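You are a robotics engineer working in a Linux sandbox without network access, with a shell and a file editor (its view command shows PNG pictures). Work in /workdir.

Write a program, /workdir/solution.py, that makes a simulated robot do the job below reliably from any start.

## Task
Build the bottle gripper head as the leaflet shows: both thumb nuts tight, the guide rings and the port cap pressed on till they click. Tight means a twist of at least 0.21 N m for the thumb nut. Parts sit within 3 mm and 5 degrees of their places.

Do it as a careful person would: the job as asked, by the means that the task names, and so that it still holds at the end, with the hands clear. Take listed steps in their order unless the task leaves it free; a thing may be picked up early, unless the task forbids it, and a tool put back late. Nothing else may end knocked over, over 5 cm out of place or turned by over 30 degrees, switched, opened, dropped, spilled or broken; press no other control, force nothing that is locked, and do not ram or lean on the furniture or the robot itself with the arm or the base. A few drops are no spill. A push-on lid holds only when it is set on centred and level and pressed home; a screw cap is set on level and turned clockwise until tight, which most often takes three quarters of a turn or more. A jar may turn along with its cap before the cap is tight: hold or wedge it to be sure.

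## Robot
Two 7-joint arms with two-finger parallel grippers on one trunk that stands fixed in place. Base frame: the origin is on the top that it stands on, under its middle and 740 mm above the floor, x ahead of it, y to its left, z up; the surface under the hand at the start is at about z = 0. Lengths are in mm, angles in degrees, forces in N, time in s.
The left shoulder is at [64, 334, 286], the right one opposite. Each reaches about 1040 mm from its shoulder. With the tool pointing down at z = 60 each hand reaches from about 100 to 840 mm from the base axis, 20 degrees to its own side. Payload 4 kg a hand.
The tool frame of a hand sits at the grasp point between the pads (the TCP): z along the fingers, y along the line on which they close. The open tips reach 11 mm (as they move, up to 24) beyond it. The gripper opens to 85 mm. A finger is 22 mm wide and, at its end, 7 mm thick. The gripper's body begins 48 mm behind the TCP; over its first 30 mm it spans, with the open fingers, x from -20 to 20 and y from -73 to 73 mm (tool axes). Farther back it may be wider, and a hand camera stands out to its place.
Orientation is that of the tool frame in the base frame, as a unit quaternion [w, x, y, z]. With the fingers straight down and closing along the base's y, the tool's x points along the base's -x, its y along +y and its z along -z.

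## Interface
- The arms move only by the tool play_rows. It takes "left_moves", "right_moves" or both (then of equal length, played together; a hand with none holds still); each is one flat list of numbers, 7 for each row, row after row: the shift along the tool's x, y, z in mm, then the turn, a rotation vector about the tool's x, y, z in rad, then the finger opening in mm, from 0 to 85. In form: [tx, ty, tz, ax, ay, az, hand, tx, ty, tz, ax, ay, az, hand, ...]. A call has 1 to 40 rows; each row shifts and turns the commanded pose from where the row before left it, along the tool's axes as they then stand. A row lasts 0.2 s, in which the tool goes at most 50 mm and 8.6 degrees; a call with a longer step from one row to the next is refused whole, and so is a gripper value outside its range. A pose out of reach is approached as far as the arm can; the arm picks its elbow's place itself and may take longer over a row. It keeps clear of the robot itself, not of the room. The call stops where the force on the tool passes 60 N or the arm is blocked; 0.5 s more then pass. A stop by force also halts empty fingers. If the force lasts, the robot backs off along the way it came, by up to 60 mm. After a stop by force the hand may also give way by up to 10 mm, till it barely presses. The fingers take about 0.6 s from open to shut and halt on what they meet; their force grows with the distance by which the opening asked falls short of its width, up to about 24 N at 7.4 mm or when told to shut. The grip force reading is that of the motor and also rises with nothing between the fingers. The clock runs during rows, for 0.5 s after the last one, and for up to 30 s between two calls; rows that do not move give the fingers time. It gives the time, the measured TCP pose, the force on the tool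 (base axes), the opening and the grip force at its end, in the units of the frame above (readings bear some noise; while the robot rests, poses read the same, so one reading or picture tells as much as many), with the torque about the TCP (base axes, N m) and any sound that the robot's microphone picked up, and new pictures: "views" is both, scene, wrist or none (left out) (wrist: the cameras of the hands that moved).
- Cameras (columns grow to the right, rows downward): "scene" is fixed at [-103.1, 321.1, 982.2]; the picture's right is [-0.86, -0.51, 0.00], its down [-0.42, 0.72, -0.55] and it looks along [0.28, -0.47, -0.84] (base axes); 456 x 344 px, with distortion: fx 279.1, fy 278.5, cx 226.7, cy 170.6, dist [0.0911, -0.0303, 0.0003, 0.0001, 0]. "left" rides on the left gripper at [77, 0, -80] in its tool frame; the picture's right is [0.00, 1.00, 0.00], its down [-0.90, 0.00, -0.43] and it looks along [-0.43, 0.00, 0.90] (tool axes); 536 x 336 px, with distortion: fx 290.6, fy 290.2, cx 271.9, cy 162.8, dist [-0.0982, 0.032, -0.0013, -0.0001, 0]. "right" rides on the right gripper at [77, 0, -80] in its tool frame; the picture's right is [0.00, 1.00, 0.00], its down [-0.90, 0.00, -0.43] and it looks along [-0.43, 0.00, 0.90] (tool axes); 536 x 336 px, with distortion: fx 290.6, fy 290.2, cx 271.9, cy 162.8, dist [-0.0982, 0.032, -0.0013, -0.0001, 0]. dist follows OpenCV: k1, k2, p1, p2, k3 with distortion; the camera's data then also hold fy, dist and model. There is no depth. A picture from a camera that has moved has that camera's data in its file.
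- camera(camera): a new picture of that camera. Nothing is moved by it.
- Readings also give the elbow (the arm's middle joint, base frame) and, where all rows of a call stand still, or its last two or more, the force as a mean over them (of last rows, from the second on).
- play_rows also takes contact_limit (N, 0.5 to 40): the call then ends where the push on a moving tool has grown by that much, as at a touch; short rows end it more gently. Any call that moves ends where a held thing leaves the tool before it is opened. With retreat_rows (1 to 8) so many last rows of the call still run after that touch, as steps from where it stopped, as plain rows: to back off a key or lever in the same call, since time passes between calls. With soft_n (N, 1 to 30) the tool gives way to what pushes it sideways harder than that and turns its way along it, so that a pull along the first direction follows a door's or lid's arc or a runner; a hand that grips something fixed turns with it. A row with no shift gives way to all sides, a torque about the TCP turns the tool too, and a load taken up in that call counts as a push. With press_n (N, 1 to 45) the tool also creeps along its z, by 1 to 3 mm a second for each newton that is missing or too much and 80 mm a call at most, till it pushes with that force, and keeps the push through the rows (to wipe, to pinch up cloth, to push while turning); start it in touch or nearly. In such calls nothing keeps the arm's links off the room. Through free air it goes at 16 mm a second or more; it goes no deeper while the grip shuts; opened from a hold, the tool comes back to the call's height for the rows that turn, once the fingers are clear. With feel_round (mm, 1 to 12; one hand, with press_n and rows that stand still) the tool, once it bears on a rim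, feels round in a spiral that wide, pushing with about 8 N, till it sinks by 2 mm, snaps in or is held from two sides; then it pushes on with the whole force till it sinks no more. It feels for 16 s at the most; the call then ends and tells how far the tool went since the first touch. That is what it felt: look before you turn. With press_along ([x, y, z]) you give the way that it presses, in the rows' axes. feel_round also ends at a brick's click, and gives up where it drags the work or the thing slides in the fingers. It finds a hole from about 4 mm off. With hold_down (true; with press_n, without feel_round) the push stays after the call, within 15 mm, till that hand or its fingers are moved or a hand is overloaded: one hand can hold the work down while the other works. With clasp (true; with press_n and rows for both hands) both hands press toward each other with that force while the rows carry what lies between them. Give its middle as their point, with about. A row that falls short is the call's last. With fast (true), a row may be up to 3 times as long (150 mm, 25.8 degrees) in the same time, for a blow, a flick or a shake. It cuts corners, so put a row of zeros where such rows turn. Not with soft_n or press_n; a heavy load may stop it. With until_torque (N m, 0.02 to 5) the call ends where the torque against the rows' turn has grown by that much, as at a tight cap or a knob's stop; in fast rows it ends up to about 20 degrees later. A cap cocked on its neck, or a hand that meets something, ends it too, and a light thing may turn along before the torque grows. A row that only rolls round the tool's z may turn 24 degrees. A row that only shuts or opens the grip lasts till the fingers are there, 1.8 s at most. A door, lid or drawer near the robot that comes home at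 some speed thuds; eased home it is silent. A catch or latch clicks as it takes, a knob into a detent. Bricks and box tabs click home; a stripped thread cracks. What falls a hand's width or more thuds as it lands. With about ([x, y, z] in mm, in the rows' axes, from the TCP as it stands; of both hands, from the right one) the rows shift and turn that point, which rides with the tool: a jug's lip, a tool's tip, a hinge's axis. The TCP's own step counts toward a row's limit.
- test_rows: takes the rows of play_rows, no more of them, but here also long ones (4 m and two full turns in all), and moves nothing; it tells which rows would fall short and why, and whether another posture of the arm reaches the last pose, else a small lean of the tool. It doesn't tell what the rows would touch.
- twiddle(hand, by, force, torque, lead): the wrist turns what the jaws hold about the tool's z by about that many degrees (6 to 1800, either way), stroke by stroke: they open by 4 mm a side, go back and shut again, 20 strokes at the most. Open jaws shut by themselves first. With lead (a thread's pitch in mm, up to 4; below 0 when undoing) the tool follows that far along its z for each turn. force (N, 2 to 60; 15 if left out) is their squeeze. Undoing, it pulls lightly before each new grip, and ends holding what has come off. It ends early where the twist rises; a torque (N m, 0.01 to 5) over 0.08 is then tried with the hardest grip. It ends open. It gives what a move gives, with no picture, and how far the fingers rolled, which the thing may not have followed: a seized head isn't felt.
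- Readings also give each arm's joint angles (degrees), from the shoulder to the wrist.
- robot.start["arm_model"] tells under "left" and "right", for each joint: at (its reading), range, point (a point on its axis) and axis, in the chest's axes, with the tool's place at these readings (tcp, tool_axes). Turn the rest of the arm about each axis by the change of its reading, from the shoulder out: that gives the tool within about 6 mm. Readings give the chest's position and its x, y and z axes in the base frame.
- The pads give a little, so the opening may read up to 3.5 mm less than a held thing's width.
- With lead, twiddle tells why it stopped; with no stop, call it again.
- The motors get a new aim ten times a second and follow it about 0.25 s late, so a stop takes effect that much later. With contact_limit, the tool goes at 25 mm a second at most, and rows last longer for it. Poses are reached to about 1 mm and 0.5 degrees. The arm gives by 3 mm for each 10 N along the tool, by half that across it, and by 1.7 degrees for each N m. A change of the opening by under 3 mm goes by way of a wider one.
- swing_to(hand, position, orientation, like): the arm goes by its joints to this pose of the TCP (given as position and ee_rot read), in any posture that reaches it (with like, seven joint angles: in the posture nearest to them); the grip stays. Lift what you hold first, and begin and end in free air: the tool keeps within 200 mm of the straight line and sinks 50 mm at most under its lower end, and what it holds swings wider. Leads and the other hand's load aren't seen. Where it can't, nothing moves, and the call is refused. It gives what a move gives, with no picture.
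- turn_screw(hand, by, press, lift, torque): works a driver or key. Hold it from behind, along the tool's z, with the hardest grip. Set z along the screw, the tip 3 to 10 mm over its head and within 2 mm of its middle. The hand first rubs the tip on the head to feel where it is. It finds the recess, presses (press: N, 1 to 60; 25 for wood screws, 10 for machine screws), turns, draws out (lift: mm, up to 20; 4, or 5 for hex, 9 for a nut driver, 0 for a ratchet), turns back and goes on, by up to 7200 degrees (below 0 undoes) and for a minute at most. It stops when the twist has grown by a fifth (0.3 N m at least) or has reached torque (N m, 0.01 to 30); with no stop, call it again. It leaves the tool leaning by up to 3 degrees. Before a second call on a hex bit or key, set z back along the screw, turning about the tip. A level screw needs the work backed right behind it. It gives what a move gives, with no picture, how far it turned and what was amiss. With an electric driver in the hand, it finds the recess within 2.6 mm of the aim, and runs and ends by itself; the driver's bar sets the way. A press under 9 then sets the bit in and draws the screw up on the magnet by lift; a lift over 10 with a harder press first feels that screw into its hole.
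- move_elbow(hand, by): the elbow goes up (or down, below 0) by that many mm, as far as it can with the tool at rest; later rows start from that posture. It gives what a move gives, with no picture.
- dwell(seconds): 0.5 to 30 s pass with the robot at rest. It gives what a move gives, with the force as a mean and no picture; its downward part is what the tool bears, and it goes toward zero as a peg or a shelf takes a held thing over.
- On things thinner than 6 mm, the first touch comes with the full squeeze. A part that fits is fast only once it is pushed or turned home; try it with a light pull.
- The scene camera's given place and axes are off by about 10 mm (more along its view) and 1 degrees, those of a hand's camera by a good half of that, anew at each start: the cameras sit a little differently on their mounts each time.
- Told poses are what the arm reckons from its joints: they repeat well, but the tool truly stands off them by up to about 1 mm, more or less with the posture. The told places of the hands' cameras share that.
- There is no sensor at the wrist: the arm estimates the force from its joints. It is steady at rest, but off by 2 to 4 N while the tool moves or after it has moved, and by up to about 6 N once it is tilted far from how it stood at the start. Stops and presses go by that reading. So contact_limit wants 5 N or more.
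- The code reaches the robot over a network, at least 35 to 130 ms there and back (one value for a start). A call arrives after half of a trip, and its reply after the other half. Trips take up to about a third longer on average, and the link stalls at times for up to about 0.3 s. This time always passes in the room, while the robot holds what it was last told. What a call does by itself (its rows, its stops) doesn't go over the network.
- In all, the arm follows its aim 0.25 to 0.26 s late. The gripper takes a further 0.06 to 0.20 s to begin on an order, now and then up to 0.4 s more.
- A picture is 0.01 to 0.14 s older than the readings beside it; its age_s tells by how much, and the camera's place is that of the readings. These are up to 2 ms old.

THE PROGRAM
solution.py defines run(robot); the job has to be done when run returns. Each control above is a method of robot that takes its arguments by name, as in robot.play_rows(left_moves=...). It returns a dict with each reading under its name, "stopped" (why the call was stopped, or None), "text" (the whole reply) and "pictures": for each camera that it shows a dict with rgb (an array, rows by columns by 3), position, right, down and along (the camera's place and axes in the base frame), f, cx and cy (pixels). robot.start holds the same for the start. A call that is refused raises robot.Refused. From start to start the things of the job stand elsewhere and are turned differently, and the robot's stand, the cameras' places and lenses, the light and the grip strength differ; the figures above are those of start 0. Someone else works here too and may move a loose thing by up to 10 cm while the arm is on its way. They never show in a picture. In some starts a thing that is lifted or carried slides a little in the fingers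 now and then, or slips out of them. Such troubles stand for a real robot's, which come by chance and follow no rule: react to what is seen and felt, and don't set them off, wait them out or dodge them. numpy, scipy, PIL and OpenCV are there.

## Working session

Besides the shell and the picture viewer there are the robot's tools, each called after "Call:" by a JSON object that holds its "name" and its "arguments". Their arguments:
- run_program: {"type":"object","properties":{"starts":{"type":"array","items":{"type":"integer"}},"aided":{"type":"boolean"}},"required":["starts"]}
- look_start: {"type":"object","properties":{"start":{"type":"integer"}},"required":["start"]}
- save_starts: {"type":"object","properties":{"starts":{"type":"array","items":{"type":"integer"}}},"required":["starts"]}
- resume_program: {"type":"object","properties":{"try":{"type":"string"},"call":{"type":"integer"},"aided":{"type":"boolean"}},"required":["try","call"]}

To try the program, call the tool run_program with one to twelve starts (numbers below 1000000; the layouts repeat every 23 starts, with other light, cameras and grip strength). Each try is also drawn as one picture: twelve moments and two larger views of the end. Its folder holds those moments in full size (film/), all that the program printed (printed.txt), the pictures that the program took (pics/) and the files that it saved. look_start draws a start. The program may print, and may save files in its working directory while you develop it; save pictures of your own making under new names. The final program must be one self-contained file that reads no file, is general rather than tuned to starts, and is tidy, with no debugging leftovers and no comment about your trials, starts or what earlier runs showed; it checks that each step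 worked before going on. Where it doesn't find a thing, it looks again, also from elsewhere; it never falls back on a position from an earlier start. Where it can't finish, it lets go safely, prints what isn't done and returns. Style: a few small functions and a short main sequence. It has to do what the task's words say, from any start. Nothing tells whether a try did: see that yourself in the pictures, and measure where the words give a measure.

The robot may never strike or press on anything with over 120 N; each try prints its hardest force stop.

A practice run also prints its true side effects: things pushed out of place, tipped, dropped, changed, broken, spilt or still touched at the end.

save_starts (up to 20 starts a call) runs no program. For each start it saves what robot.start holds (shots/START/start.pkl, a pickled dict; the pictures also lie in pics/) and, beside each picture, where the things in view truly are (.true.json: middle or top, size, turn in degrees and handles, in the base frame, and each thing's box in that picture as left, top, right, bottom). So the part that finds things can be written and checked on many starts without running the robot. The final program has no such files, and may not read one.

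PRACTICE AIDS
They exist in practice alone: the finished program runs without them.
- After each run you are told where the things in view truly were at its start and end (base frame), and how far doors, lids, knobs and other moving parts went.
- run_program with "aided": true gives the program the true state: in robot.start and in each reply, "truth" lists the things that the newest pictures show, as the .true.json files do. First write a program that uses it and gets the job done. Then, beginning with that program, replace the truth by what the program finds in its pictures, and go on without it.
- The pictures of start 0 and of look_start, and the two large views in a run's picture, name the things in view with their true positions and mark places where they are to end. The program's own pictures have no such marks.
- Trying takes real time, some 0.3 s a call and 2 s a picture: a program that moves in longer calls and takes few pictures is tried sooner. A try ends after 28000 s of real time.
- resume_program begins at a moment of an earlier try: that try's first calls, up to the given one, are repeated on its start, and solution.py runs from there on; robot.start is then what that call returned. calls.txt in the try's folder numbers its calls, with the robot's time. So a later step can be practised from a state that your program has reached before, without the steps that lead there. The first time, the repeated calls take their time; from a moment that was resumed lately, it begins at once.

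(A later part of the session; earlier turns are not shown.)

```bash
cd /workdir && ls && ls dev && wc -l dev/p*.py && cat dev/build.sh
```

```text
__pycache__
dev
pics
runs
shots
solution.py
start0
view
build.sh
cal3.npy
cams.pkl
d2.py
d3.py
dim.py
ed.py
fake.py
g2.py
geo.py
lg.sh
mlib.py
mont.py
old
p0_head.py
p1_shapes.py
p2_vision.py
p3_find.py
p4_detect.py
p5_arm.py
p6_scene.py
p7_job.py
plib.py
probe1.py
probe2.py
probe3.py
truth.json
tw.py
vlib.py
x1.py
x2.py
x3.py
x4.py
x5.py
x6.py
x7.py
x8.py
x9.py
xlib.py
z_debug.py
   48 dev/p0_head.py
  153 dev/p1_shapes.py
  152 dev/p2_vision.py
   59 dev/p3_find.py
  101 dev/p4_detect.py
  127 dev/p5_arm.py
   83 dev/p6_scene.py
  396 dev/p7_job.py
   47 dev/plib.py
   16 dev/probe1.py
   30 dev/probe2.py
   18 dev/probe3.py
 1230 total
#!/bin/bash
# dev/build.sh [final] [extra files]
cd /workdir
if [ "$1" = final ]; then cat dev/p[0-9]_*.py > solution.py; else cat dev/p[0-9]_*.py dev/z_debug.py "$@" > solution.py; fi
python3 -m py_compile solution.py && wc -l solution.py
```

```bash
cd /workdir && cat dev/p0_head.py dev/p1_shapes.py dev/p2_vision.py dev/p3_find.py
```

```text
"""Builds the bottle gripper head: buffer rings, bells, clamp plate, thumb nuts, liners, guide rings, port cap.

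The hand cameras survey the table. Each part is then looked at from close by, gripped, and put on the manifold,
which is measured again before every fitting. Lengths are in mm and angles in degrees.
"""
import contextlib
import copy
import itertools

import cv2
import numpy as np
from scipy.optimize import least_squares
from scipy.spatial.transform import Rotation

UP = np.array([0.0, 0.0, 1.0])
RANDOM = np.random.default_rng(0)


class Trouble(Exception):
    """A step did not go as it should. `spot` is where a part went missing, if one did."""

    def __init__(self, text, spot=None):
        super().__init__(text)
        self.spot = spot


def unit(v):
    return v / (np.linalg.norm(v, axis=-1, keepdims=True) + 1e-9)


def turn(axes, *angles):
    """Rotation matrices for (arrays of) angles about the named axes."""
    angles = np.stack(np.broadcast_arrays(*angles), -1)
    matrices = Rotation.from_euler(axes, angles.reshape(-1, len(axes)), degrees=True).as_matrix()
    return matrices.reshape(*angles.shape[:-1], 3, 3)


def angle_between(R, Q):
    return np.degrees(Rotation.from_matrix(np.swapaxes(R, -1, -2) @ Q).magnitude())


def wrap(angle):
    return (angle + 180.0) % 360.0 - 180.0


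def circle(radius, z=0.0, count=24):
    a = np.linspace(0, 2 * np.pi, count, endpoint=False)
    return np.c_[radius * np.cos(a), radius * np.sin(a), np.full(count, z)]


# ---------------------------------------------------------------- shapes

class Shape:
    """Solids of revolution about z (profile, x, y), boxes (low, high) and edge lines, in a thing's own frame."""

    def __init__(self, lathes=(), boxes=(), lines=()):
        self.lathes = [(np.array(profile, float), x, y) for profile, x, y in lathes]
        self.boxes = [np.array(box, float) for box in boxes]
        self.drums = [(x, y, r0, z0, r1, z1) for profile, x, y in self.lathes
                      for (r0, z0), (r1, z1) in zip(profile, profile[1:]) if z1 > z0]
        self.hulls = [np.array(list(itertools.product(*box.T))) for box in self.boxes]
        self.lines = [np.array(line, float) for line in lines]
        self.lines += [corners[[i, i + bit]] for corners in self.hulls
                       for i in range(8) for bit in (1, 2, 4) if not i & bit]
        self.hulls += [np.vstack([circle(r0, z0), circle(r1, z1)]) + [x, y, 0] for x, y, r0, z0, r1, z1 in self.drums]

    def plus(self, other, at):
        """This shape with another one set into it."""
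        lathes = [(profile + [0, at[2]], x + at[0], y + at[1]) for profile, x, y in other.lathes]
        return Shape(self.lathes + lathes, self.boxes + [box + at for box in other.boxes])

    def contains(self, points):
        """Where two solids overlap, one is a hole in the other."""
        inside = np.zeros(points.shape[:-1], bool)
        for low, high in self.boxes:
            inside ^= np.all((points > low + 0.1) & (points < high - 0.1), -1)
        for profile, x, y in self.lathes:
            r, z = np.hypot(points[..., 0] - x, points[..., 1] - y), points[..., 2]
            near = r < profile[:, 0].max()
            r, z = r[near], z[near]
            for (r0, z0), (r1, z1) in zip(profile, np.roll(profile, 1, 0)):
                if z0 != z1:
                    inside[near] ^= ((z0 > z) != (z1 > z)) & (r < r0 + (z - z0) * (r1 - r0) / (z1 - z0) - 0.15)
        return inside

    def distance(self, points):
        """Distance to the shape with its hollows filled; a lower bound from 80 mm on."""
        corners, points = np.vstack(self.hulls), np.moveaxis(points, -1, 0).copy()
        distance = np.max([np.maximum(c.min() - v, v - c.max()) for c, v in zip(corners.T, points)], 0)
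        near = x, y, z = points[:, distance < 80]
        gaps = [np.maximum(low[:, None] - near, near - high[:, None]) for low, high in self.boxes]
        gaps += [np.array([np.hypot(x - x0, y - y0) - max(r0, r1), np.maximum(z0 - z, z - z1)])
                 for x0, y0, r0, z0, r1, z1 in self.drums]
        distance[distance < 80] = np.min([np.linalg.norm(np.maximum(g, 0), axis=0) + np.minimum(g.max(0), 0) for g in gaps], 0)
        return distance

    def edges(self, eye):
        """Points on the edges and outlines that show from `eye`, and the edges' directions there."""
        points, along, lines = [], [], list(self.lines)
        for profile, x, y in self.lathes:
            for r, z in profile[profile[:, 0] > 0]:
                rim = circle(r, z, int(10 + 1.2 * r))
                points.append(rim + [x, y, 0])
                along.append(np.cross(UP, rim) / r)
        for x, y, r0, z0, r1, z1 in self.drums:
            away = np.hypot(eye[0] - x, eye[1] - y)
            if abs(r0 - r1) < 1.5 and r0 < away:
                for a in np.arctan2(eye[1] - y, eye[0] - x) + np.array([1, -1]) * np.arccos(r0 / away):
                    lines.append(np.array([[x + r * np.cos(a), y + r * np.sin(a), z] for r, z in ((r0, z0), (r1, z1))]))
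        for a, b in lines:
            count = int(np.clip(np.linalg.norm(b - a) / 4, 2, 30))
            points.append(np.linspace(a, b, 2 * count + 1)[1::2])
            along.append(np.tile(unit(b - a), (count, 1)))
        points, along = np.vstack(points), np.vstack(along)
        steps = np.r_[1:10:1.0, 10:60:2.5, 60:150:6.0][:, None, None]
        free = ~self.contains(points + steps * unit(eye - points)).any(0)
        return points[free], along[free]


class Thing:
    """A shape at a pose. `kind` is set for the parts."""

    def __init__(self, shape, p, R=np.eye(3), kind=None):
        self.shape, self.p, self.R, self.kind = shape, np.array(p, float), R, kind

    def world(self, points):
        return np.asarray(points, float) @ self.R.T + self.p

    def local(self, points):
        return (points - self.p) @ self.R

    def distance(self, points):
        return self.shape.distance(self.local(points))

    def hulls(self):
        return [self.world(hull) for hull in self.shape.hulls]

    def at(self, p, R):
        return Thing(self.shape, p, R, self.kind)

    def within(self, frame):
        return self.at(frame.local(self.p), frame.R.T @ self.R)

    def out_of(self, frame):
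        return self.at(frame.world(self.p), frame.R @ self.R)


class Kind:
    """A sort of part. It is gripped across `width` with the finger tips `grip` above its foot. On the manifold it
    goes to `places`, meets its counterpart at the height `entry` and sits at `seat`; the fingers bring it to within
    `short` of that."""

    def __init__(self, name, colour, shape, width, grip, places, entry, seat, short=0.0, clicks=False):
        self.name, self.colour, self.shape, self.width, self.grip = name, colour, shape, width, grip
        self.seats = [np.array([x, y, seat]) for x, y in places]
        self.entry, self.short, self.clicks = entry, short, clicks
        self.radius, _, self.height = np.vstack(shape.hulls).max(0)
        if shape.boxes:
            self.spins, self.skin = np.array([0, 180]), np.mgrid[-165:166:22, -29:30:29, 0:7:6].reshape(3, -1).T
        else:
            self.spins = np.arange(0, 360, 10)
            self.skin = np.vstack([circle(self.radius, z, 10) for z in (0, self.height / 2, self.height)])

    def at(self, p, R=np.eye(3)):
        return Thing(self.shape, p, R, self)


def post(radius, low, high, x=0.0, y=0.0):
    return [(0, low), (radius, low), (radius, high), (0, high)], x, y


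def lathe(*profile):
    return Shape([(profile, 0, 0)])


NIPPLES, STUDS, PORT = [(0, 0), (-82.5, 0), (82.5, 0)], [(-147, 0), (147, 0)], (0, -62)
RING = Kind('buffer ring', 'red', lathe((6.5, 0), (19.6, 0), (19.6, 8), (6.5, 8)), 39, 1.5, NIPPLES, 66.5, 45)
BELL = Kind('gripper bell', 'black',
            lathe((6.5, 0), (27.5, 0), (27.5, 6), (22.2, 6), (22.2, 70), (19.5, 70), (19.5, 18), (6.5, 18)),
            44, 42, NIPPLES, 66.5, 53)
PLATE = Kind('clamp plate', 'blue',
             Shape([post(23, 0.1, 5.9, *at) for at in NIPPLES] + [post(4.5, 0.1, 5.9, *at) for at in STUDS],
                   [[(-165, -29, 0), (165, 29, 6)]]), 58, -1, [(0, 0)], 123, 59.5, short=11)
NUT = Kind('thumb nut', 'amber', lathe((4, 0), (9.5, 0), (9.5, 13), (14, 13), (14, 28), (4, 28)),
           28, 14, STUDS, 77.3, 65.5, short=8)
LINER = Kind('rubber liner', 'amber', lathe((15, 0), (18.2, 0), (18.2, 51), (15, 51)),
             37, 37, NIPPLES, 123, 71.5, short=18)
GUIDE = Kind('guide ring', 'white', lathe((22.3, 0), (27.2, 0), (27.2, 20), (23.3, 20), (15.7, 12), (15.7, 9), (22.3, 9)),
             54, 7, NIPPLES, 123, 115, clicks=True)
CAP = Kind('port cap', 'green', lathe((0, 0), (11, 0), (11, 24), (0, 24)), 22, 10, [PORT], 46, 34, clicks=True)
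ROUND_KINDS = RING, BELL, NUT, LINER, GUIDE, CAP

MANIFOLD = Shape(
    [post(6, 45, 66.5, *at) for at in NIPPLES] + [post(6, 34, 46, *PORT)]
    + [([(0, 45), (9, 45), (9, 59.5), (3.8, 59.5), (3.8, 77.3), (0, 77.3)], *at) for at in STUDS],
    [[(-166.8, -30, 21), (166.8, 30, 45)], [(-15.3, -77, 20), (15.3, -30, 34)]]
    + [[(x - 11.7, y, 0), (x + 11.7, y + 22, 4)] for x in (-125, 125) for y in (-54, 32)])
LEAFLET_FACE = Shape(lines=[[(-210, 0, 1), (210, 0, 1)]] + [[(x, 0, 1), (x, 150, 260)] for x in (-210, 210)])
LEAFLET = Shape(boxes=[[(-212, 0.577 * z - 2, z), (212, 195, z + 18)] for z in range(0, 270, 18)])
CAMERA_MAST = Shape([post(50, 0, 60), post(30, 60, 80), post(20, 102, 118, -80)]
                    + [post(25, z, z + 45, 17 - z / 4) for z in range(100, 800, 45)], [[(-120, -30, 80), (70, 30, 102)]])


# ---------------------------------------------------------------- seeing

COLOURS = {  # on logarithms of red/green, blue/green and green, each relative to the table
    'red': lambda r, b, g: (r > 0.45) & (b > -0.3),
    'green': lambda r, b, g: (r < -0.3) & (b < 0.05) & (g > -1.2),
    'blue': lambda r, b, g: (r < -0.15) & (b > 0.33) & (g > -1.4),
    'amber': lambda r, b, g: (r > 0) & (b < -0.42),
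    'white': lambda r, b, g: (np.abs(r + 0.06) < 0.13) & (b < 0.25) & (g + 3 * b > 0.3) & (g > -0.2),
    'black': lambda r, b, g: (g - 3 * np.clip(b, 0, 0.12) < -0.85) & (r < 0.3) & (np.abs(b) < 0.35) | (g + r < -1.4),
    'table': lambda r, b, g: (np.abs(r) < 0.07) & (np.abs(b + 0.03) < 0.085) & (g > -0.9),
}


class Camera:
    """What is learnt about one hand camera: its mount's error and the table's colour in it."""

    def __init__(self):
        self.shift, self.twist, self.tint = np.zeros(3), np.eye(3), np.full(3, 150.0)


class View:
    """One picture of a hand camera, with the hand's pose and opening."""

    def __init__(self, picture, camera, hand, width):
        self.camera, self.rgb, self.hand, self.width = camera, picture['rgb'], hand, width
        self.smooth = cv2.GaussianBlur(self.rgb.astype(np.float32), (0, 0), 0.7)
        self.K = np.array([[picture['f'], 0, picture['cx']], [0, picture['fy'], picture['cy']], [0, 0, 1]])
        self.dist = np.array(picture['dist'], float)
        axes = np.array([picture['right'], picture['down'], picture['along']]).T
        self.told = np.array(picture['position'], float), Rotation.from_matrix(axes).as_matrix()
        self.masks = {}

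    @property
    def eye(self):
        return self.told[0] + self.told[1] @ self.camera.shift

    @property
    def axes(self):
        return self.told[1] @ self.camera.twist

    def project(self, points):
        q = (points - self.eye) @ self.axes
        x, y = (np.clip(q[..., i] / np.maximum(q[..., 2], 1e-3), -1.5, 1.5) for i in (0, 1))
        k1, k2, p1, p2, _ = self.dist
        r = x * x + y * y
        gain = 1 + k1 * r + k2 * r * r
        bent = np.stack([x * gain + 2 * p1 * x * y + p2 * (r + 2 * x * x),
                         y * gain + 2 * p2 * x * y + p1 * (r + 2 * y * y)], -1)
        return bent * self.K.diagonal()[:2] + self.K[:2, 2]

    def rays(self, pixels):
        flat = cv2.undistortPoints(np.array(pixels, float).reshape(-1, 1, 2), self.K, self.dist)[:, 0]
        return unit(np.c_[flat, np.ones(len(flat))] @ self.axes.T)

    def silhouette(self, hulls):
        """The pixels that these convex sets of points cover."""
        covered = np.zeros(self.rgb.shape[:2], np.uint8)
        for hull in hulls:
            ahead = hull[(hull - self.eye) @ self.axes[:, 2] > 1]
            if len(ahead) > 2:
                cv2.fillConvexPoly(covered, cv2.convexHull(np.round(self.project(ahead)).astype(np.int32)), 1)
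        return covered

    def without(self, things):
        """This view, blind where these things show."""
        view, covered = copy.copy(self), self.silhouette([hull for thing in things for hull in thing.hulls()])
        view.masks = {'open': self.mask('open') & (grown(covered, 2) == 0)}
        return view

    def mask(self, name):
        """The pixels of a colour, or ('open') those that the fingers and the border leave free."""
        if name not in self.masks and name == 'open':
            covered = self.silhouette([self.hand.world(hull) for hull in finger_hulls(self.width)])
            self.masks[name] = np.pad(grown(covered, 1)[3:-3, 3:-3] == 0, 3)
        elif name not in self.masks:
            r, g, b = np.log(self.smooth / self.camera.tint + 0.05).transpose(2, 0, 1)
            self.masks[name] = COLOURS[name](r - g, b - g, g) & self.mask('open')
        return self.masks[name]

    def read(self, name, points):
        """A mask's values where these points show."""
        mask, pixels = self.mask(name), self.project(points)
        u, v = (np.clip(pixels[..., i] + 0.5, 0, mask.shape[1 - i] - 1).astype(int) for i in (0, 1))
        return mask[v, u]


def grown(mask, pixels):
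    return cv2.dilate(mask, np.ones((2 * pixels + 1, 2 * pixels + 1)))


def tip_reach(width):
    """How far the finger tips stand beyond the TCP at this opening."""
    return np.sqrt(57.15 ** 2 - (37.6 - (85 - width) / 2) ** 2) - 32.04


def finger_hulls(width):
    """Corner points (tool frame) of the convex pieces of the fingers that the hand's camera sees."""
    h, t = width / 2, tip_reach(width)
    pieces = [(11, [(h, t), (h + 7, t), (h + 14, t - 6), (h + 14, t - 38), (h, t - 38)]),
              (19, [(h + 2, t - 36), (h + 17, t - 34), (h + 35, t - 46), (h + 35, t - 60), (h - 6, t - 60)])]
    return [np.array([(x, side * y, z) for x in (-half, half) for y, z in outline])
            for half, outline in pieces for side in (-1, 1)]


def edge_strips(thing, view, reach, masked):
    """Across each visible edge point: the edge contrast every half pixel, and its motion per twist."""
    points, along = thing.shape.edges(thing.local(view.eye))
    points, along = thing.world(points), along @ thing.R.T
    keep = (points[:, 2] > 0.05) & (view.read('open', points) | (not masked))
    points, along, pixels = points[keep], along[keep], view.project(points[keep])
    if len(points) < 4:
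        return np.zeros((0, 4 * reach + 1)), np.zeros((0, 6))
    across = unit(view.project(points + 0.1 * along) - pixels)[:, ::-1] * [1, -1]
    slope = np.stack([np.sum((view.project(points + 0.1 * e) - pixels) * across, 1) / 0.1 for e in np.eye(3)], 1)
    grid = (pixels[:, None] + across[:, None] * np.arange(-reach - 0.5, reach + 0.6, 0.5)[:, None]).astype(np.float32)
    strip = cv2.remap(view.smooth, grid[..., 0], grid[..., 1], cv2.INTER_CUBIC, borderMode=cv2.BORDER_REPLICATE)
    contrast = np.linalg.norm(strip[:, 2:] - strip[:, :-2], axis=2) / np.sqrt(strip.mean((1, 2))[:, None] + 10)
    return contrast, np.c_[slope, np.radians(np.cross(points - thing.p, slope))]


def fit(thing, views, spread, masked=True):
    """Fits a thing's edges to the pictures. `spread` is the doubt in its three shifts (mm) and three turns
    (degrees), in its own axes. Returns the fitted thing and the share of its edges that were found."""
    spread, total, share = np.array(spread, float), np.zeros(6), 0.0
    for search, window in ((1, 1.5), (0.4, 1.5), (0, 1.5), (0, 1.0), (0, 0.8)):
        reach = 16 if search else 4
        contrast, motion = map(np.vstack, zip(*[edge_strips(thing, view, reach, masked) for view in views]))
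        if len(contrast) < 8:
            return thing, 0.0
        motion = motion @ np.kron(np.eye(2), thing.R) * spread
        left, mid, right = contrast[:, :-2], contrast[:, 1:-1], contrast[:, 2:]
        peaks = np.where((mid >= left) & (mid > right), np.clip((mid - 0.35) / 1.2, 0, 1), 0)
        offsets = np.arange(-reach + 0.5, reach, 0.5)
        step = np.zeros(6)
        if search:
            tries = np.vstack([step, search * RANDOM.uniform(-1.5, 1.5, (80 * np.count_nonzero(spread) ** 2, 6))])
            wide = cv2.GaussianBlur(cv2.dilate(peaks, np.ones((1, 3))), (9, 1), 1 + search)
            index = np.clip(2 * (tries @ motion.T + reach) - 0.5, 0, len(offsets) - 1).astype(int)
            step = tries[wide[np.arange(len(wide)), index].sum(1).argmax()]
        best = (peaks * np.exp(-0.5 * ((offsets - (motion @ step)[:, None]) / window) ** 2)).argmax(1)
        a, b, c, strength = (m[np.arange(len(best)), best] for m in (left, mid, right, peaks))
        found = offsets[best] + 0.25 * (a - c) / np.minimum(a - 2 * b + c, -1e-6) * (strength > 0)
        for _ in range(5):
            weight = strength / (1 + ((found - motion @ step) / (0.5 * window)) ** 2) ** 2
            step = np.linalg.solve(motion.T * weight @ motion + np.eye(6), motion.T * weight @ found - total)
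        total += step
        share = np.mean(np.minimum(2 * strength, 1) * (np.abs(found - motion @ step) < 0.9))
        step *= spread
        thing = thing.at(thing.world(step[:3]), thing.R @ Rotation.from_rotvec(step[3:], degrees=True).as_matrix())
    return thing, share


def match_features(views):
    """Pairs of views with the pixels that show the same details."""
    sift, pairs = cv2.SIFT_create(contrastThreshold=0.008, enable_precise_upscale=True), []
    found = [sift.detectAndCompute(cv2.cvtColor(v.rgb, cv2.COLOR_RGB2GRAY), v.mask('open').astype(np.uint8))
             for v in views]
    for i, j in itertools.combinations(range(len(views)), 2):
        if min(len(found[i][0]), len(found[j][0])) > 5:
            good = [a for a, b in cv2.BFMatcher().knnMatch(found[i][1], found[j][1], 2) if a.distance < 0.75 * b.distance]
            if len(good) > 4:
                pairs.append((views[i], views[j], [found[i][0][m.queryIdx].pt for m in good],
                              [found[j][0][m.trainIdx].pt for m in good]))
    return pairs


def triangulate(pairs):
    """Where the matched rays meet, and by how many pixels they miss each other."""
    points, misses = [np.zeros((0, 3))], [np.zeros(0)]
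    for one, two, pixels_one, pixels_two in pairs:
        a, b, base = one.rays(pixels_one), two.rays(pixels_two), two.eye - one.eye
        na, nb, normal = np.cross(b, base), np.cross(a, base), np.cross(a, b)
        misses.append(one.K[0, 0] * np.sum(a * na, 1) / np.sqrt(np.sum(na ** 2 + nb ** 2, 1)))
        points.append(one.eye - a * (np.sum(na * normal, 1) / (np.sum(normal ** 2, 1) + 1e-9))[:, None])
    return np.vstack(points), np.concatenate(misses)


def calibrate(views):
    """Corrects a camera's mount: its place from the finger pads, its turn from the details that views share."""
    camera, mean = views[0].camera, copy.copy(views[0])
    mean.smooth = np.mean([view.smooth for view in views], 0)
    h, t = mean.width / 2, tip_reach(mean.width)
    lines = np.array([[(x, h + y, t - 36), (x, h + y, t - 7)] for x, y in ((11, 6.55), (11, 1.43), (-11, 0.05))]
                     + 3 * [[(x, h + 1.5, t - z), (x, h + 6, t - z)] for x, z in ((11, 37.45), (9.6, 1.65))])
    pads = Thing(Shape(lines=np.vstack([lines, lines * [1, -1, 1]])), mean.hand.p, mean.hand.R)
    pivot, pairs = (pads.world([5, 0, -10]) - mean.told[0]) @ mean.told[1], match_features(views)

    def misses(degrees):
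        seen = camera.twist.T @ (pivot - camera.shift)
        camera.twist = Rotation.from_rotvec(degrees, degrees=True).as_matrix()
        camera.shift = pivot - camera.twist @ seen
        return np.r_[triangulate(pairs)[1], 0.3 * degrees]

    degrees, around = np.zeros(3), np.array(list(itertools.product((-8, 0, 8), repeat=2)))
    lengthwise = np.arange(-24, 25, 2)[:, None] * UP
    for starts, scale in ((np.c_[around, np.zeros(9)], 3), (lengthwise, 1), (lengthwise[10:15], 0.5)):
        fits = [fit(pads.at(pads.world(start), pads.R), [mean], [3, 3, 1, 0, 0, 0], False) for start in starts]
        camera.shift = camera.shift - (max(fits, key=lambda f: f[1])[0].p - pads.p) @ mean.told[1]
        degrees = least_squares(misses, degrees, loss='arctan', f_scale=2 * scale).x
        misses(degrees)
    ground = np.mgrid[100:450:10, -350:350:10, 0:1].reshape(3, -1).T
    colours = []
    for view in views:
        u, v = view.project(ground[view.read('open', ground)]).astype(int).T
        colours.append(view.smooth[v, u])
        view.masks = {}
    camera.tint = np.median(np.vstack(colours), 0)
    points, off = triangulate(pairs)
    return points[np.abs(off) < 1]
```

```bash
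cd /workdir && cat dev/p4_detect.py dev/p5_arm.py
```

```text
# ---------------------------------------------------------------- finding things

CELL = 4.0


def footprints(views, colour, heights, grid):
    """For each ground cell: the share of the views that show this colour at all these heights above it."""
    points = grid + np.multiply.outer(heights, UP)[:, None, None]
    seen = sum(view.read('open', points).all(0) for view in views)
    hits = sum(view.read(colour, points).all(0) for view in views)
    return (hits / (seen + 0.3)).astype(np.float32)


def propose(views, pattern, yaws, count, middle=(400, 0), half=(620, 920)):
    """The best places for a pattern of (colour, heights, points, weights), as (position, rotation)."""
    x, y = (np.arange(m - h, m + h, CELL) for m, h in zip(middle, half))
    grid = np.stack(np.meshgrid(x, y, [0.0], indexing='ij'), -1)[:, :, 0]
    layers = [(footprints(views, colour, heights, grid), points, weights) for colour, heights, points, weights in pattern]
    scores = np.zeros((len(yaws), len(x), len(y)), np.float32)
    for score, yaw in zip(scores, yaws):
        for layer, points, weights in layers:
            cells = np.round(np.array(points)[:, :2] @ turn('z', yaw)[:2, :2].T / CELL).astype(int)
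            kernel = np.zeros(2 * np.abs(cells).max(0) + 1, np.float32)
            np.add.at(kernel, tuple((cells + np.abs(cells).max(0)).T), weights)
            score += cv2.filter2D(layer, -1, kernel, borderType=cv2.BORDER_CONSTANT)
    best = scores.max(0)
    peaks = np.argwhere((best >= grown(best, 4)) & (best > 0.12))
    peaks = sorted(map(tuple, peaks), key=lambda cell: -best[cell])[:count]
    return [(grid[i, j], turn('z', yaws[scores[:, i, j].argmax()])) for i, j in peaks]


def best_fit(fits):
    return max(fits, key=lambda result: result[1], default=(None, 0.0))


def find_manifold(views):
    feet = [(x + dx, y) for x in (-125, 125) for dx in (-8, 8) for y in (-48, -40, 40, 48)]
    pattern = [('amber', [50, 62], NIPPLES, 0.25), ('amber', [42], [PORT], 0.25),
               ('blue', [4], feet, 0.04), ('blue', [45], [(x, 0) for x in range(-160, 161, 20)], -0.06)]
    return best_fit([fit(Thing(MANIFOLD, p, R @ turn('z', half_turn)), views, [3, 3, 0, 0, 0, 1.5])
                     for p, R in propose(views, pattern, np.arange(0, 360, 3), 4) for half_turn in (0, 180)])


def find_plate(views, **region):
    solid = [(x, y) for x in (-160, -130, -115, -50, -33, 33, 50, 115, 130, 160) for y in (-20, 0, 20)]
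    empty = NIPPLES + [(-178, 0), (178, 0)] + [(x, y) for x in (-125, -41, 41, 125) for y in (-42, 42)]
    pattern = [('blue', [15], solid + empty, [1 / len(solid)] * len(solid) + [-0.6 / len(empty)] * len(empty))]
    rough = [fit(PLATE.at(p + 12 * UP, R @ turn('x', roll)), views, [3, 3, 3, 4, 2, 1.5])[0]
             for p, R in propose(views, pattern, np.arange(0, 180, 3), 2, **region) for roll in (-15, 0, 15)]
    return best_fit([fit(plate, views, [1.5, 1.5, 1.5, 3, 1, 0.5]) for plate in rough])


def likeness(part, view):
    """How well a view shows a round part: by its colour, within and around, and by its edges. Below zero if the
    view shows the table there."""
    if not view.read('open', part.world([0, 0, part.kind.height / 2])):
        return 0.0
    covered = view.silhouette([part.world(circle(part.kind.radius, 19))] if part.kind is GUIDE else part.hulls())
    inside = (grown(1 - covered, 1) == 0) & view.mask('open')
    band = (grown(covered, 5) > grown(covered, 1)) & view.mask('open')
    if inside.sum() < 20 or not band.any():
        return 0.0
    colour, table = view.mask(part.kind.colour), view.mask('table')
    if (table & ~colour)[inside].mean() > 0.8:
        return -0.5
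    fill = min(colour[inside].mean() / 0.65, 1) - 0.7 * colour[band].mean() - max(0.3 - table[band].mean(), 0)
    return fill * fit(part, [view], [1, 1, 0, 0, 0, 0])[1] if fill > 0.3 else 0.0


def find_parts(views, kind, count, **region):
    """Standing parts of a round kind, as (part, likeness)."""
    r, heights = kind.width / 2, np.array([0.9 if kind is GUIDE else 0.25, 0.9]) * kind.height
    points, found = np.vstack([circle(radius, heights[1]) for radius in (0.7 * r, 0.85 * r, r + 7)]), []
    pattern = [(kind.colour, heights, points, np.repeat([1, 1, -1.8], 24) / 48)]
    for p, _ in propose(views, pattern, [0], count, **region):
        showing = [view for view in views if view.read(kind.colour, p + points[:48]).mean() > 0.3]
        if showing:
            part, _ = fit(kind.at(p), showing, [4, 4, 0, 0, 0, 0])
            marks = np.sort([0] + [likeness(part, view) for view in views])
            found.append((part, marks[-1] + 0.3 * marks[-2] + marks[marks < 0].sum()))
    return found


def find_leaflet(views, points):
    """The leaflet's stand, from points on its printed face, which leans back by 30 degrees."""
    points = points[(points[:, 2] > 25) & (points[:, 2] < 275) & (np.hypot(*points[:, :2].T) < 1000)]
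    most, face = 12, None
    for R in turn('z', np.arange(360)) if len(points) > most else ():
        along, back, z = (points @ R).T
        back = back - z * np.tan(np.radians(30))
        near = np.abs(back - back[:, None]) < 6
        on = near[near.sum(1).argmax()]
        if on.sum() > most:
            most, face = on.sum(), Thing(LEAFLET_FACE, R @ [np.median(along[on]), np.median(back[on]), 0], R)
    if face is None:
        return None
    face, _ = best_fit([fit(face.at(face.world([x, 0, 0]), face.R), views, [6, 3, 0, 0, 0, 1.5])
                        for x in range(-160, 161, 16)])
    return Thing(LEAFLET, face.p, face.R)


# ---------------------------------------------------------------- the arms

UPPER_ARM, FOREARM, WRIST = 421.0, 314.0, 310.0
JOINT_LOW = np.array([-172, -122, -172, 14, -172, -114, -170])
JOINT_HIGH = np.array([172, 122, 172, 143.5, 172, 114, 170])


def facing(heading, pitch=0.0, roll=0.0):
    """Tool axes with the fingers down. The camera looks toward `heading`; the fingers lean that way by `pitch`."""
    return turn('ZYX', heading, -pitch, roll) * [-1, 1, -1]


def hand_spheres(width):
    """The hand at this opening, as spheres (x, y, z, radius) in the tool frame."""
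    h, t = width / 2, tip_reach(width)
    half = [(x, h + 3.5, t - 3.5, 3.5) for x in (-7.5, 0, 7.5)]
    half += [(x, h + 7, t - z, 7.5) for x in (-5, 5) for z in (12, 23, 34)]
    half += [(x, y, z, 10.5) for x in (-9.5, 9.5)
             for y, z in ((h + 6, t - 47), (h + 23, t - 52), (58, -58 - width / 3), (10, -59))]
    half += [(0, 30, -80, 24), (58, 22, -152, 33)]
    middle = [(-40, 0, -103, 27), (50, 0, -100, 22), (80, 0, -100, 26), (0, 0, -112, 42)]
    middle += [(0, 0, -z, 48) for z in (150, 200, 255, 310)]
    return np.array(half + [(x, -y, z, r) for x, y, z, r in half] + middle)


class Arm:
    """One arm. A `stance` is a tool pose around the shoulder: the wrist's azimuth and distance, the TCP's height,
    and the tool's heading (from that azimuth), pitch and roll. Moves between stances keep the joints in range."""

    def __init__(self, robot, side):
        self.robot, self.side, self.sign = robot, side, 1 if side == 'left' else -1
        self.shoulder = np.array([60.0, 330.0 * self.sign, 286.0])
        self.trunk = Thing(Shape([post(62, 0, 340, 60, 330 * self.sign), post(75, 0, 800, 60, -330 * self.sign)]), [0, 0, 0])
        self.camera, self.opening, self.width, self.held, self.clicked = Camera(), 85.0, 85.0, None, False
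        self.read(robot.start)

    def read(self, reply):
        w, x, y, z = reply[self.side + '_ee_rot']
        self.hand = Thing(None, reply[self.side + '_position'], Rotation.from_quat([x, y, z, w]).as_matrix())
        before, self.width = self.width, reply[self.side + '_grip_width']
        self.clicked |= 'snap' in reply.get('text', '')
        self.stopped = bool(reply.get('stopped'))
        if self.held and self.width < before - 8:
            lost, self.held = self.held, None
            raise Trouble(f'a {lost.kind.name} slipped out of the fingers', self.hand.p)

    def posture(self, p, R):
        """For tool poses: the joint angles with the elbow up, and points along the arm."""
        wrist = p - WRIST * R[:, :, 2]
        x, y, z = (wrist - self.shoulder).T
        cosine = (x * x + y * y + z * z - UPPER_ARM ** 2 - FOREARM ** 2) / (2 * UPPER_ARM * FOREARM)
        bend = np.arccos(np.clip(cosine, -1, 1))
        lean = np.arctan2(np.hypot(x, y), z) - np.arctan2(FOREARM * np.sin(bend), UPPER_ARM + FOREARM * np.cos(bend))
        azimuth, lean, bend = np.degrees([np.arctan2(y, x), lean, bend])
        a, b, c = Rotation.from_matrix(turn('YZ', -lean - bend, -azimuth) @ R).as_euler('ZYZ', degrees=True).T
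        flip = np.abs(a) > 90
        joints = np.c_[-azimuth, lean, 0 * lean, bend, wrap(a + 180 * flip), np.where(flip, -b, b), wrap(c + 180 * ~flip)]
        elbow = self.shoulder + UPPER_ARM * turn('ZY', azimuth, lean)[:, :, 2]
        links = [elbow + share * (end - elbow) for end in (wrist, self.shoulder) for share in (0.1, 0.4, 0.7)]
        return joints * [self.sign, 1, 1, 1, self.sign, 1, self.sign], np.stack(links, 1)

    def stance(self, p, R):
        x, y, _ = p - WRIST * R[:, 2] - self.shoulder
        heading, nose, roll = Rotation.from_matrix(R * [-1, 1, -1]).as_euler('ZYX', degrees=True)
        azimuth = np.degrees(np.arctan2(y, x))
        return np.array([azimuth, np.hypot(x, y), p[2], (heading - azimuth) % 360, -nose, roll])

    def pose(self, stances):
        azimuth, reach, z, heading, pitch, roll = np.transpose(stances)
        R = facing(azimuth + heading, pitch, roll)
        p = self.shoulder + turn('z', azimuth)[..., 0] * reach[..., None] + WRIST * R[..., 2]
        p[..., 2] = z
        return p, R

    def mirrored(self, azimuth, reach, z, heading, pitch):
        """This arm's version of a stance of the left arm."""
        return np.array([azimuth * self.sign, reach, z, heading * self.sign % 360, pitch, 0.0])

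    def course(self, stances):
        """The stances, one a row, that lead from the present pose through the given ones."""
        rows = [self.stance(self.hand.p, self.hand.R)]
        for stance in stances:
            p, R = self.pose(np.linspace(rows[-1], stance, 11))
            steps = max(np.linalg.norm(np.diff(p, axis=0), axis=1).max() / 44, angle_between(R[:-1], R[1:]).max() / 7.8)
            rows.extend(np.linspace(rows[-1], stance, int(np.ceil(10 * steps - 1e-3)) + 1)[1:])
        return np.array(rows)

    def play(self, places=(), axes=(), rest=0, start=None, **options):
        """Moves the tool through these poses, one a row, and then rests for some rows."""
        rows, (p, R) = [], start or (self.hand.p, self.hand.R)
        for q, Q in zip(places, axes):
            rows.append([*(q - p) @ R, *Rotation.from_matrix(R.T @ Q).as_rotvec(), self.opening])
            p, R = q, Q
        rows += rest * [[0, 0, 0, 0, 0, 0, self.opening]]
        self.read(self.robot.play_rows(**{self.side + '_moves': np.ravel(rows).tolist()}, **options))

    def line(self, p, R=None, step=40.0, **options):
        """Moves the tool straight to a pose. Returns how far from it the tool ended."""
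        start, turning = self.hand, Rotation.from_matrix(self.hand.R.T @ (self.hand.R if R is None else R))
        count = np.clip(np.ceil(max(np.linalg.norm(p - start.p) / step, np.degrees(turning.magnitude()) / 8)), 1, 40)
        shares = np.arange(1, count + 1)[:, None] / count
        self.play(start.p + shares * (p - start.p), start.R @ Rotation.from_rotvec(shares * turning.as_rotvec()).as_matrix(),
                  **options)
        return np.linalg.norm(p - self.hand.p)

    def follow(self, stances):
        rows = self.course(stances)[1:]
        for first in range(0, len(rows), 40):
            p, R = self.pose(rows[first:first + 40])
            self.play(p, R)
            if np.linalg.norm(p[-1] - self.hand.p) > 3 and self.line(p[-1], R[-1]) > 5 or angle_between(R[-1], self.hand.R) > 3:
                raise Trouble(f'the {self.side} arm fell short of its way')

    def swing(self, stance):
        p, R = self.pose(stance)
        x, y, z, w = Rotation.from_matrix(R).as_quat().tolist()
        like = self.posture(p[None], R[None])[0][0].tolist()
        self.read(self.robot.swing_to(hand=self.side, position=p.tolist(), orientation=[w, x, y, z], like=like))

    def set_fingers(self, opening):
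        self.held, self.opening = None, float(opening)
        self.play(rest=3)

    def picture(self):
        return View(self.robot.camera(camera=self.side)['pictures'][self.side], self.camera, self.hand, self.width)
```

```bash
cd /workdir && cat dev/p6_scene.py
```

```text
# ---------------------------------------------------------------- what is where, and what is safe

class Scene:
    """The manifold with what is fitted on it, the loose parts, the fixed things, and how high unknown things may
    stand on each patch of the table."""

    PATCHES = np.moveaxis(np.mgrid[-400:1100:10, -1100:1100:10, 0:1][..., 0], 0, -1).astype(float)

    def __init__(self):
        self.head, self.loose, self.fixed = None, [], [Thing(CAMERA_MAST, [0, 0, 0])]
        self.clutter = np.full(self.PATCHES.shape[:2], 80.0)

    def carve(self, view):
        """Whatever lies in front of bare table is free."""
        for z in (0, 20, 40, 60):
            free = view.read('table', self.PATCHES + z * UP)
            self.clutter[free] = np.minimum(self.clutter[free], z)

    def clutter_at(self, points):
        cells = np.round((points[..., :2] - self.PATCHES[0, 0, :2]) / 10).astype(int)
        return self.clutter[tuple(np.clip(cells[..., i], 0, self.clutter.shape[i] - 1) for i in (0, 1))]

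    def stock(self, kind):
        return [part for part in self.loose if part.kind is kind]

    def note(self, views, count, **region):
        """Brings the loose round parts up to date with these views."""
        views = [view.without(self.fixed + [self.head]) for view in views]
        found = sorted((hit for kind in ROUND_KINDS for hit in find_parts(views, kind, count, **region) if hit[1] > 0.55),
                       key=lambda hit: -hit[1])
        kept = [part for part in self.loose if part.kind is not PLATE and min(likeness(part, view) for view in views) >= 0]
        self.loose = self.stock(PLATE)
        for part in [part for part, _ in found] + kept:
            core = part.world([[0, 0, part.kind.height / 2]])
            if all(thing.distance(core) > 0.4 * part.kind.radius * (thing.kind is not PLATE) for thing in self.loose + [self.head]):
                self.loose.append(part)
                self.clutter[part.distance(self.PATCHES) < 8] = 0

    def note_plate(self, views):
        plate, share = find_plate(views)
        if share > 0.4:
            self.loose = [part for part in self.loose if part.kind is not PLATE] + [plate]

    def risk(self, arm, p, R, opening, load=None, without=None, scale=4.0):
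        """For tool poses: a measure of how near the arm and its load come to anything, and the joints to their
        ends. Infinite on contact."""
        hand = hand_spheres(opening)
        spheres = np.vstack([hand, np.pad(load.world(load.kind.skin), ((0, 0), (0, 1)))]) if load else hand
        centres, radii = p[:, None] + spheres[:, :3] @ np.swapaxes(R, 1, 2), spheres[:, 3]
        joints, links = arm.posture(p, R)
        near = [part for part in self.loose if part is not without
                and np.linalg.norm(p - part.p, axis=1).min() < part.kind.radius + 260]
        gaps = np.c_[np.min([thing.distance(centres) for thing in [self.head, arm.trunk, *self.fixed, *near]], 0) - radii,
                     np.min([thing.distance(links) for thing in self.fixed], 0) - 50]
        lowest, slack = centres[..., 2] - radii, np.minimum(joints - JOINT_LOW, JOINT_HIGH - joints)
        risk = (np.exp(-np.maximum(gaps, 0) / scale).sum(1) + 2 * np.exp(-np.maximum(slack, 0) / 4).sum(1)
                + np.maximum(self.clutter_at(centres) - lowest, 0)[:, :len(hand)].sum(1) / 100
                + (joints[:, 4] / 70) ** 2 + (joints[:, 6] / 150) ** 6)
        return np.where((gaps.min(1) > 0.3) & (lowest.min(1) > 0.3) & (slack.min(1) > 0), risk, np.inf)

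    def route(self, arm, p, R):
        """Stances that take the tool safely to a pose: up, around the shoulder, and down."""
        ends, least, best = np.array([arm.stance(arm.hand.p, arm.hand.R), arm.stance(p, R)]), np.inf, None
        for detour in (0, 1, 1, 2, 2):
            routes = []
            for lift, z, reach, upright in itertools.product((0, 185), (190, 250, 320, 400), (0, 240, 320, 430, 560), (0, 1)):
                raised, vias = ends.copy(), ends * [1, 1, 1, 1, 1 - upright, 1]
                raised[:, 2] = np.maximum(ends[:, 2], lift)
                vias[:, 1], vias[:, 2] = reach or ends[:, 1], np.maximum(ends[:, 2], z)
                routes.append([raised[0], *vias + detour * RANDOM.normal(0, [10, 20, 0, 25, 8, 0], (2, 6)), raised[1], ends[1]])
            for stances in sorted(routes, key=lambda route: np.abs(np.diff([ends[0], *route], axis=0) / [6, 44, 44, 8, 8, 8]).max(1).sum()):
                rows = arm.course(stances)
                if len(rows) > least:
                    break
                fine = np.linspace(rows, np.vstack([rows[1:], ends[1]]), 4)[1:].reshape(-1, 6)
                cost = len(rows) + self.risk(arm, *arm.pose(fine), max(arm.opening, arm.width), arm.held, scale=7).sum()
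                if cost < least:
                    least, best = cost, stances
            if best:
                return best
        raise Trouble(f'the {arm.side} arm has no free way')
```

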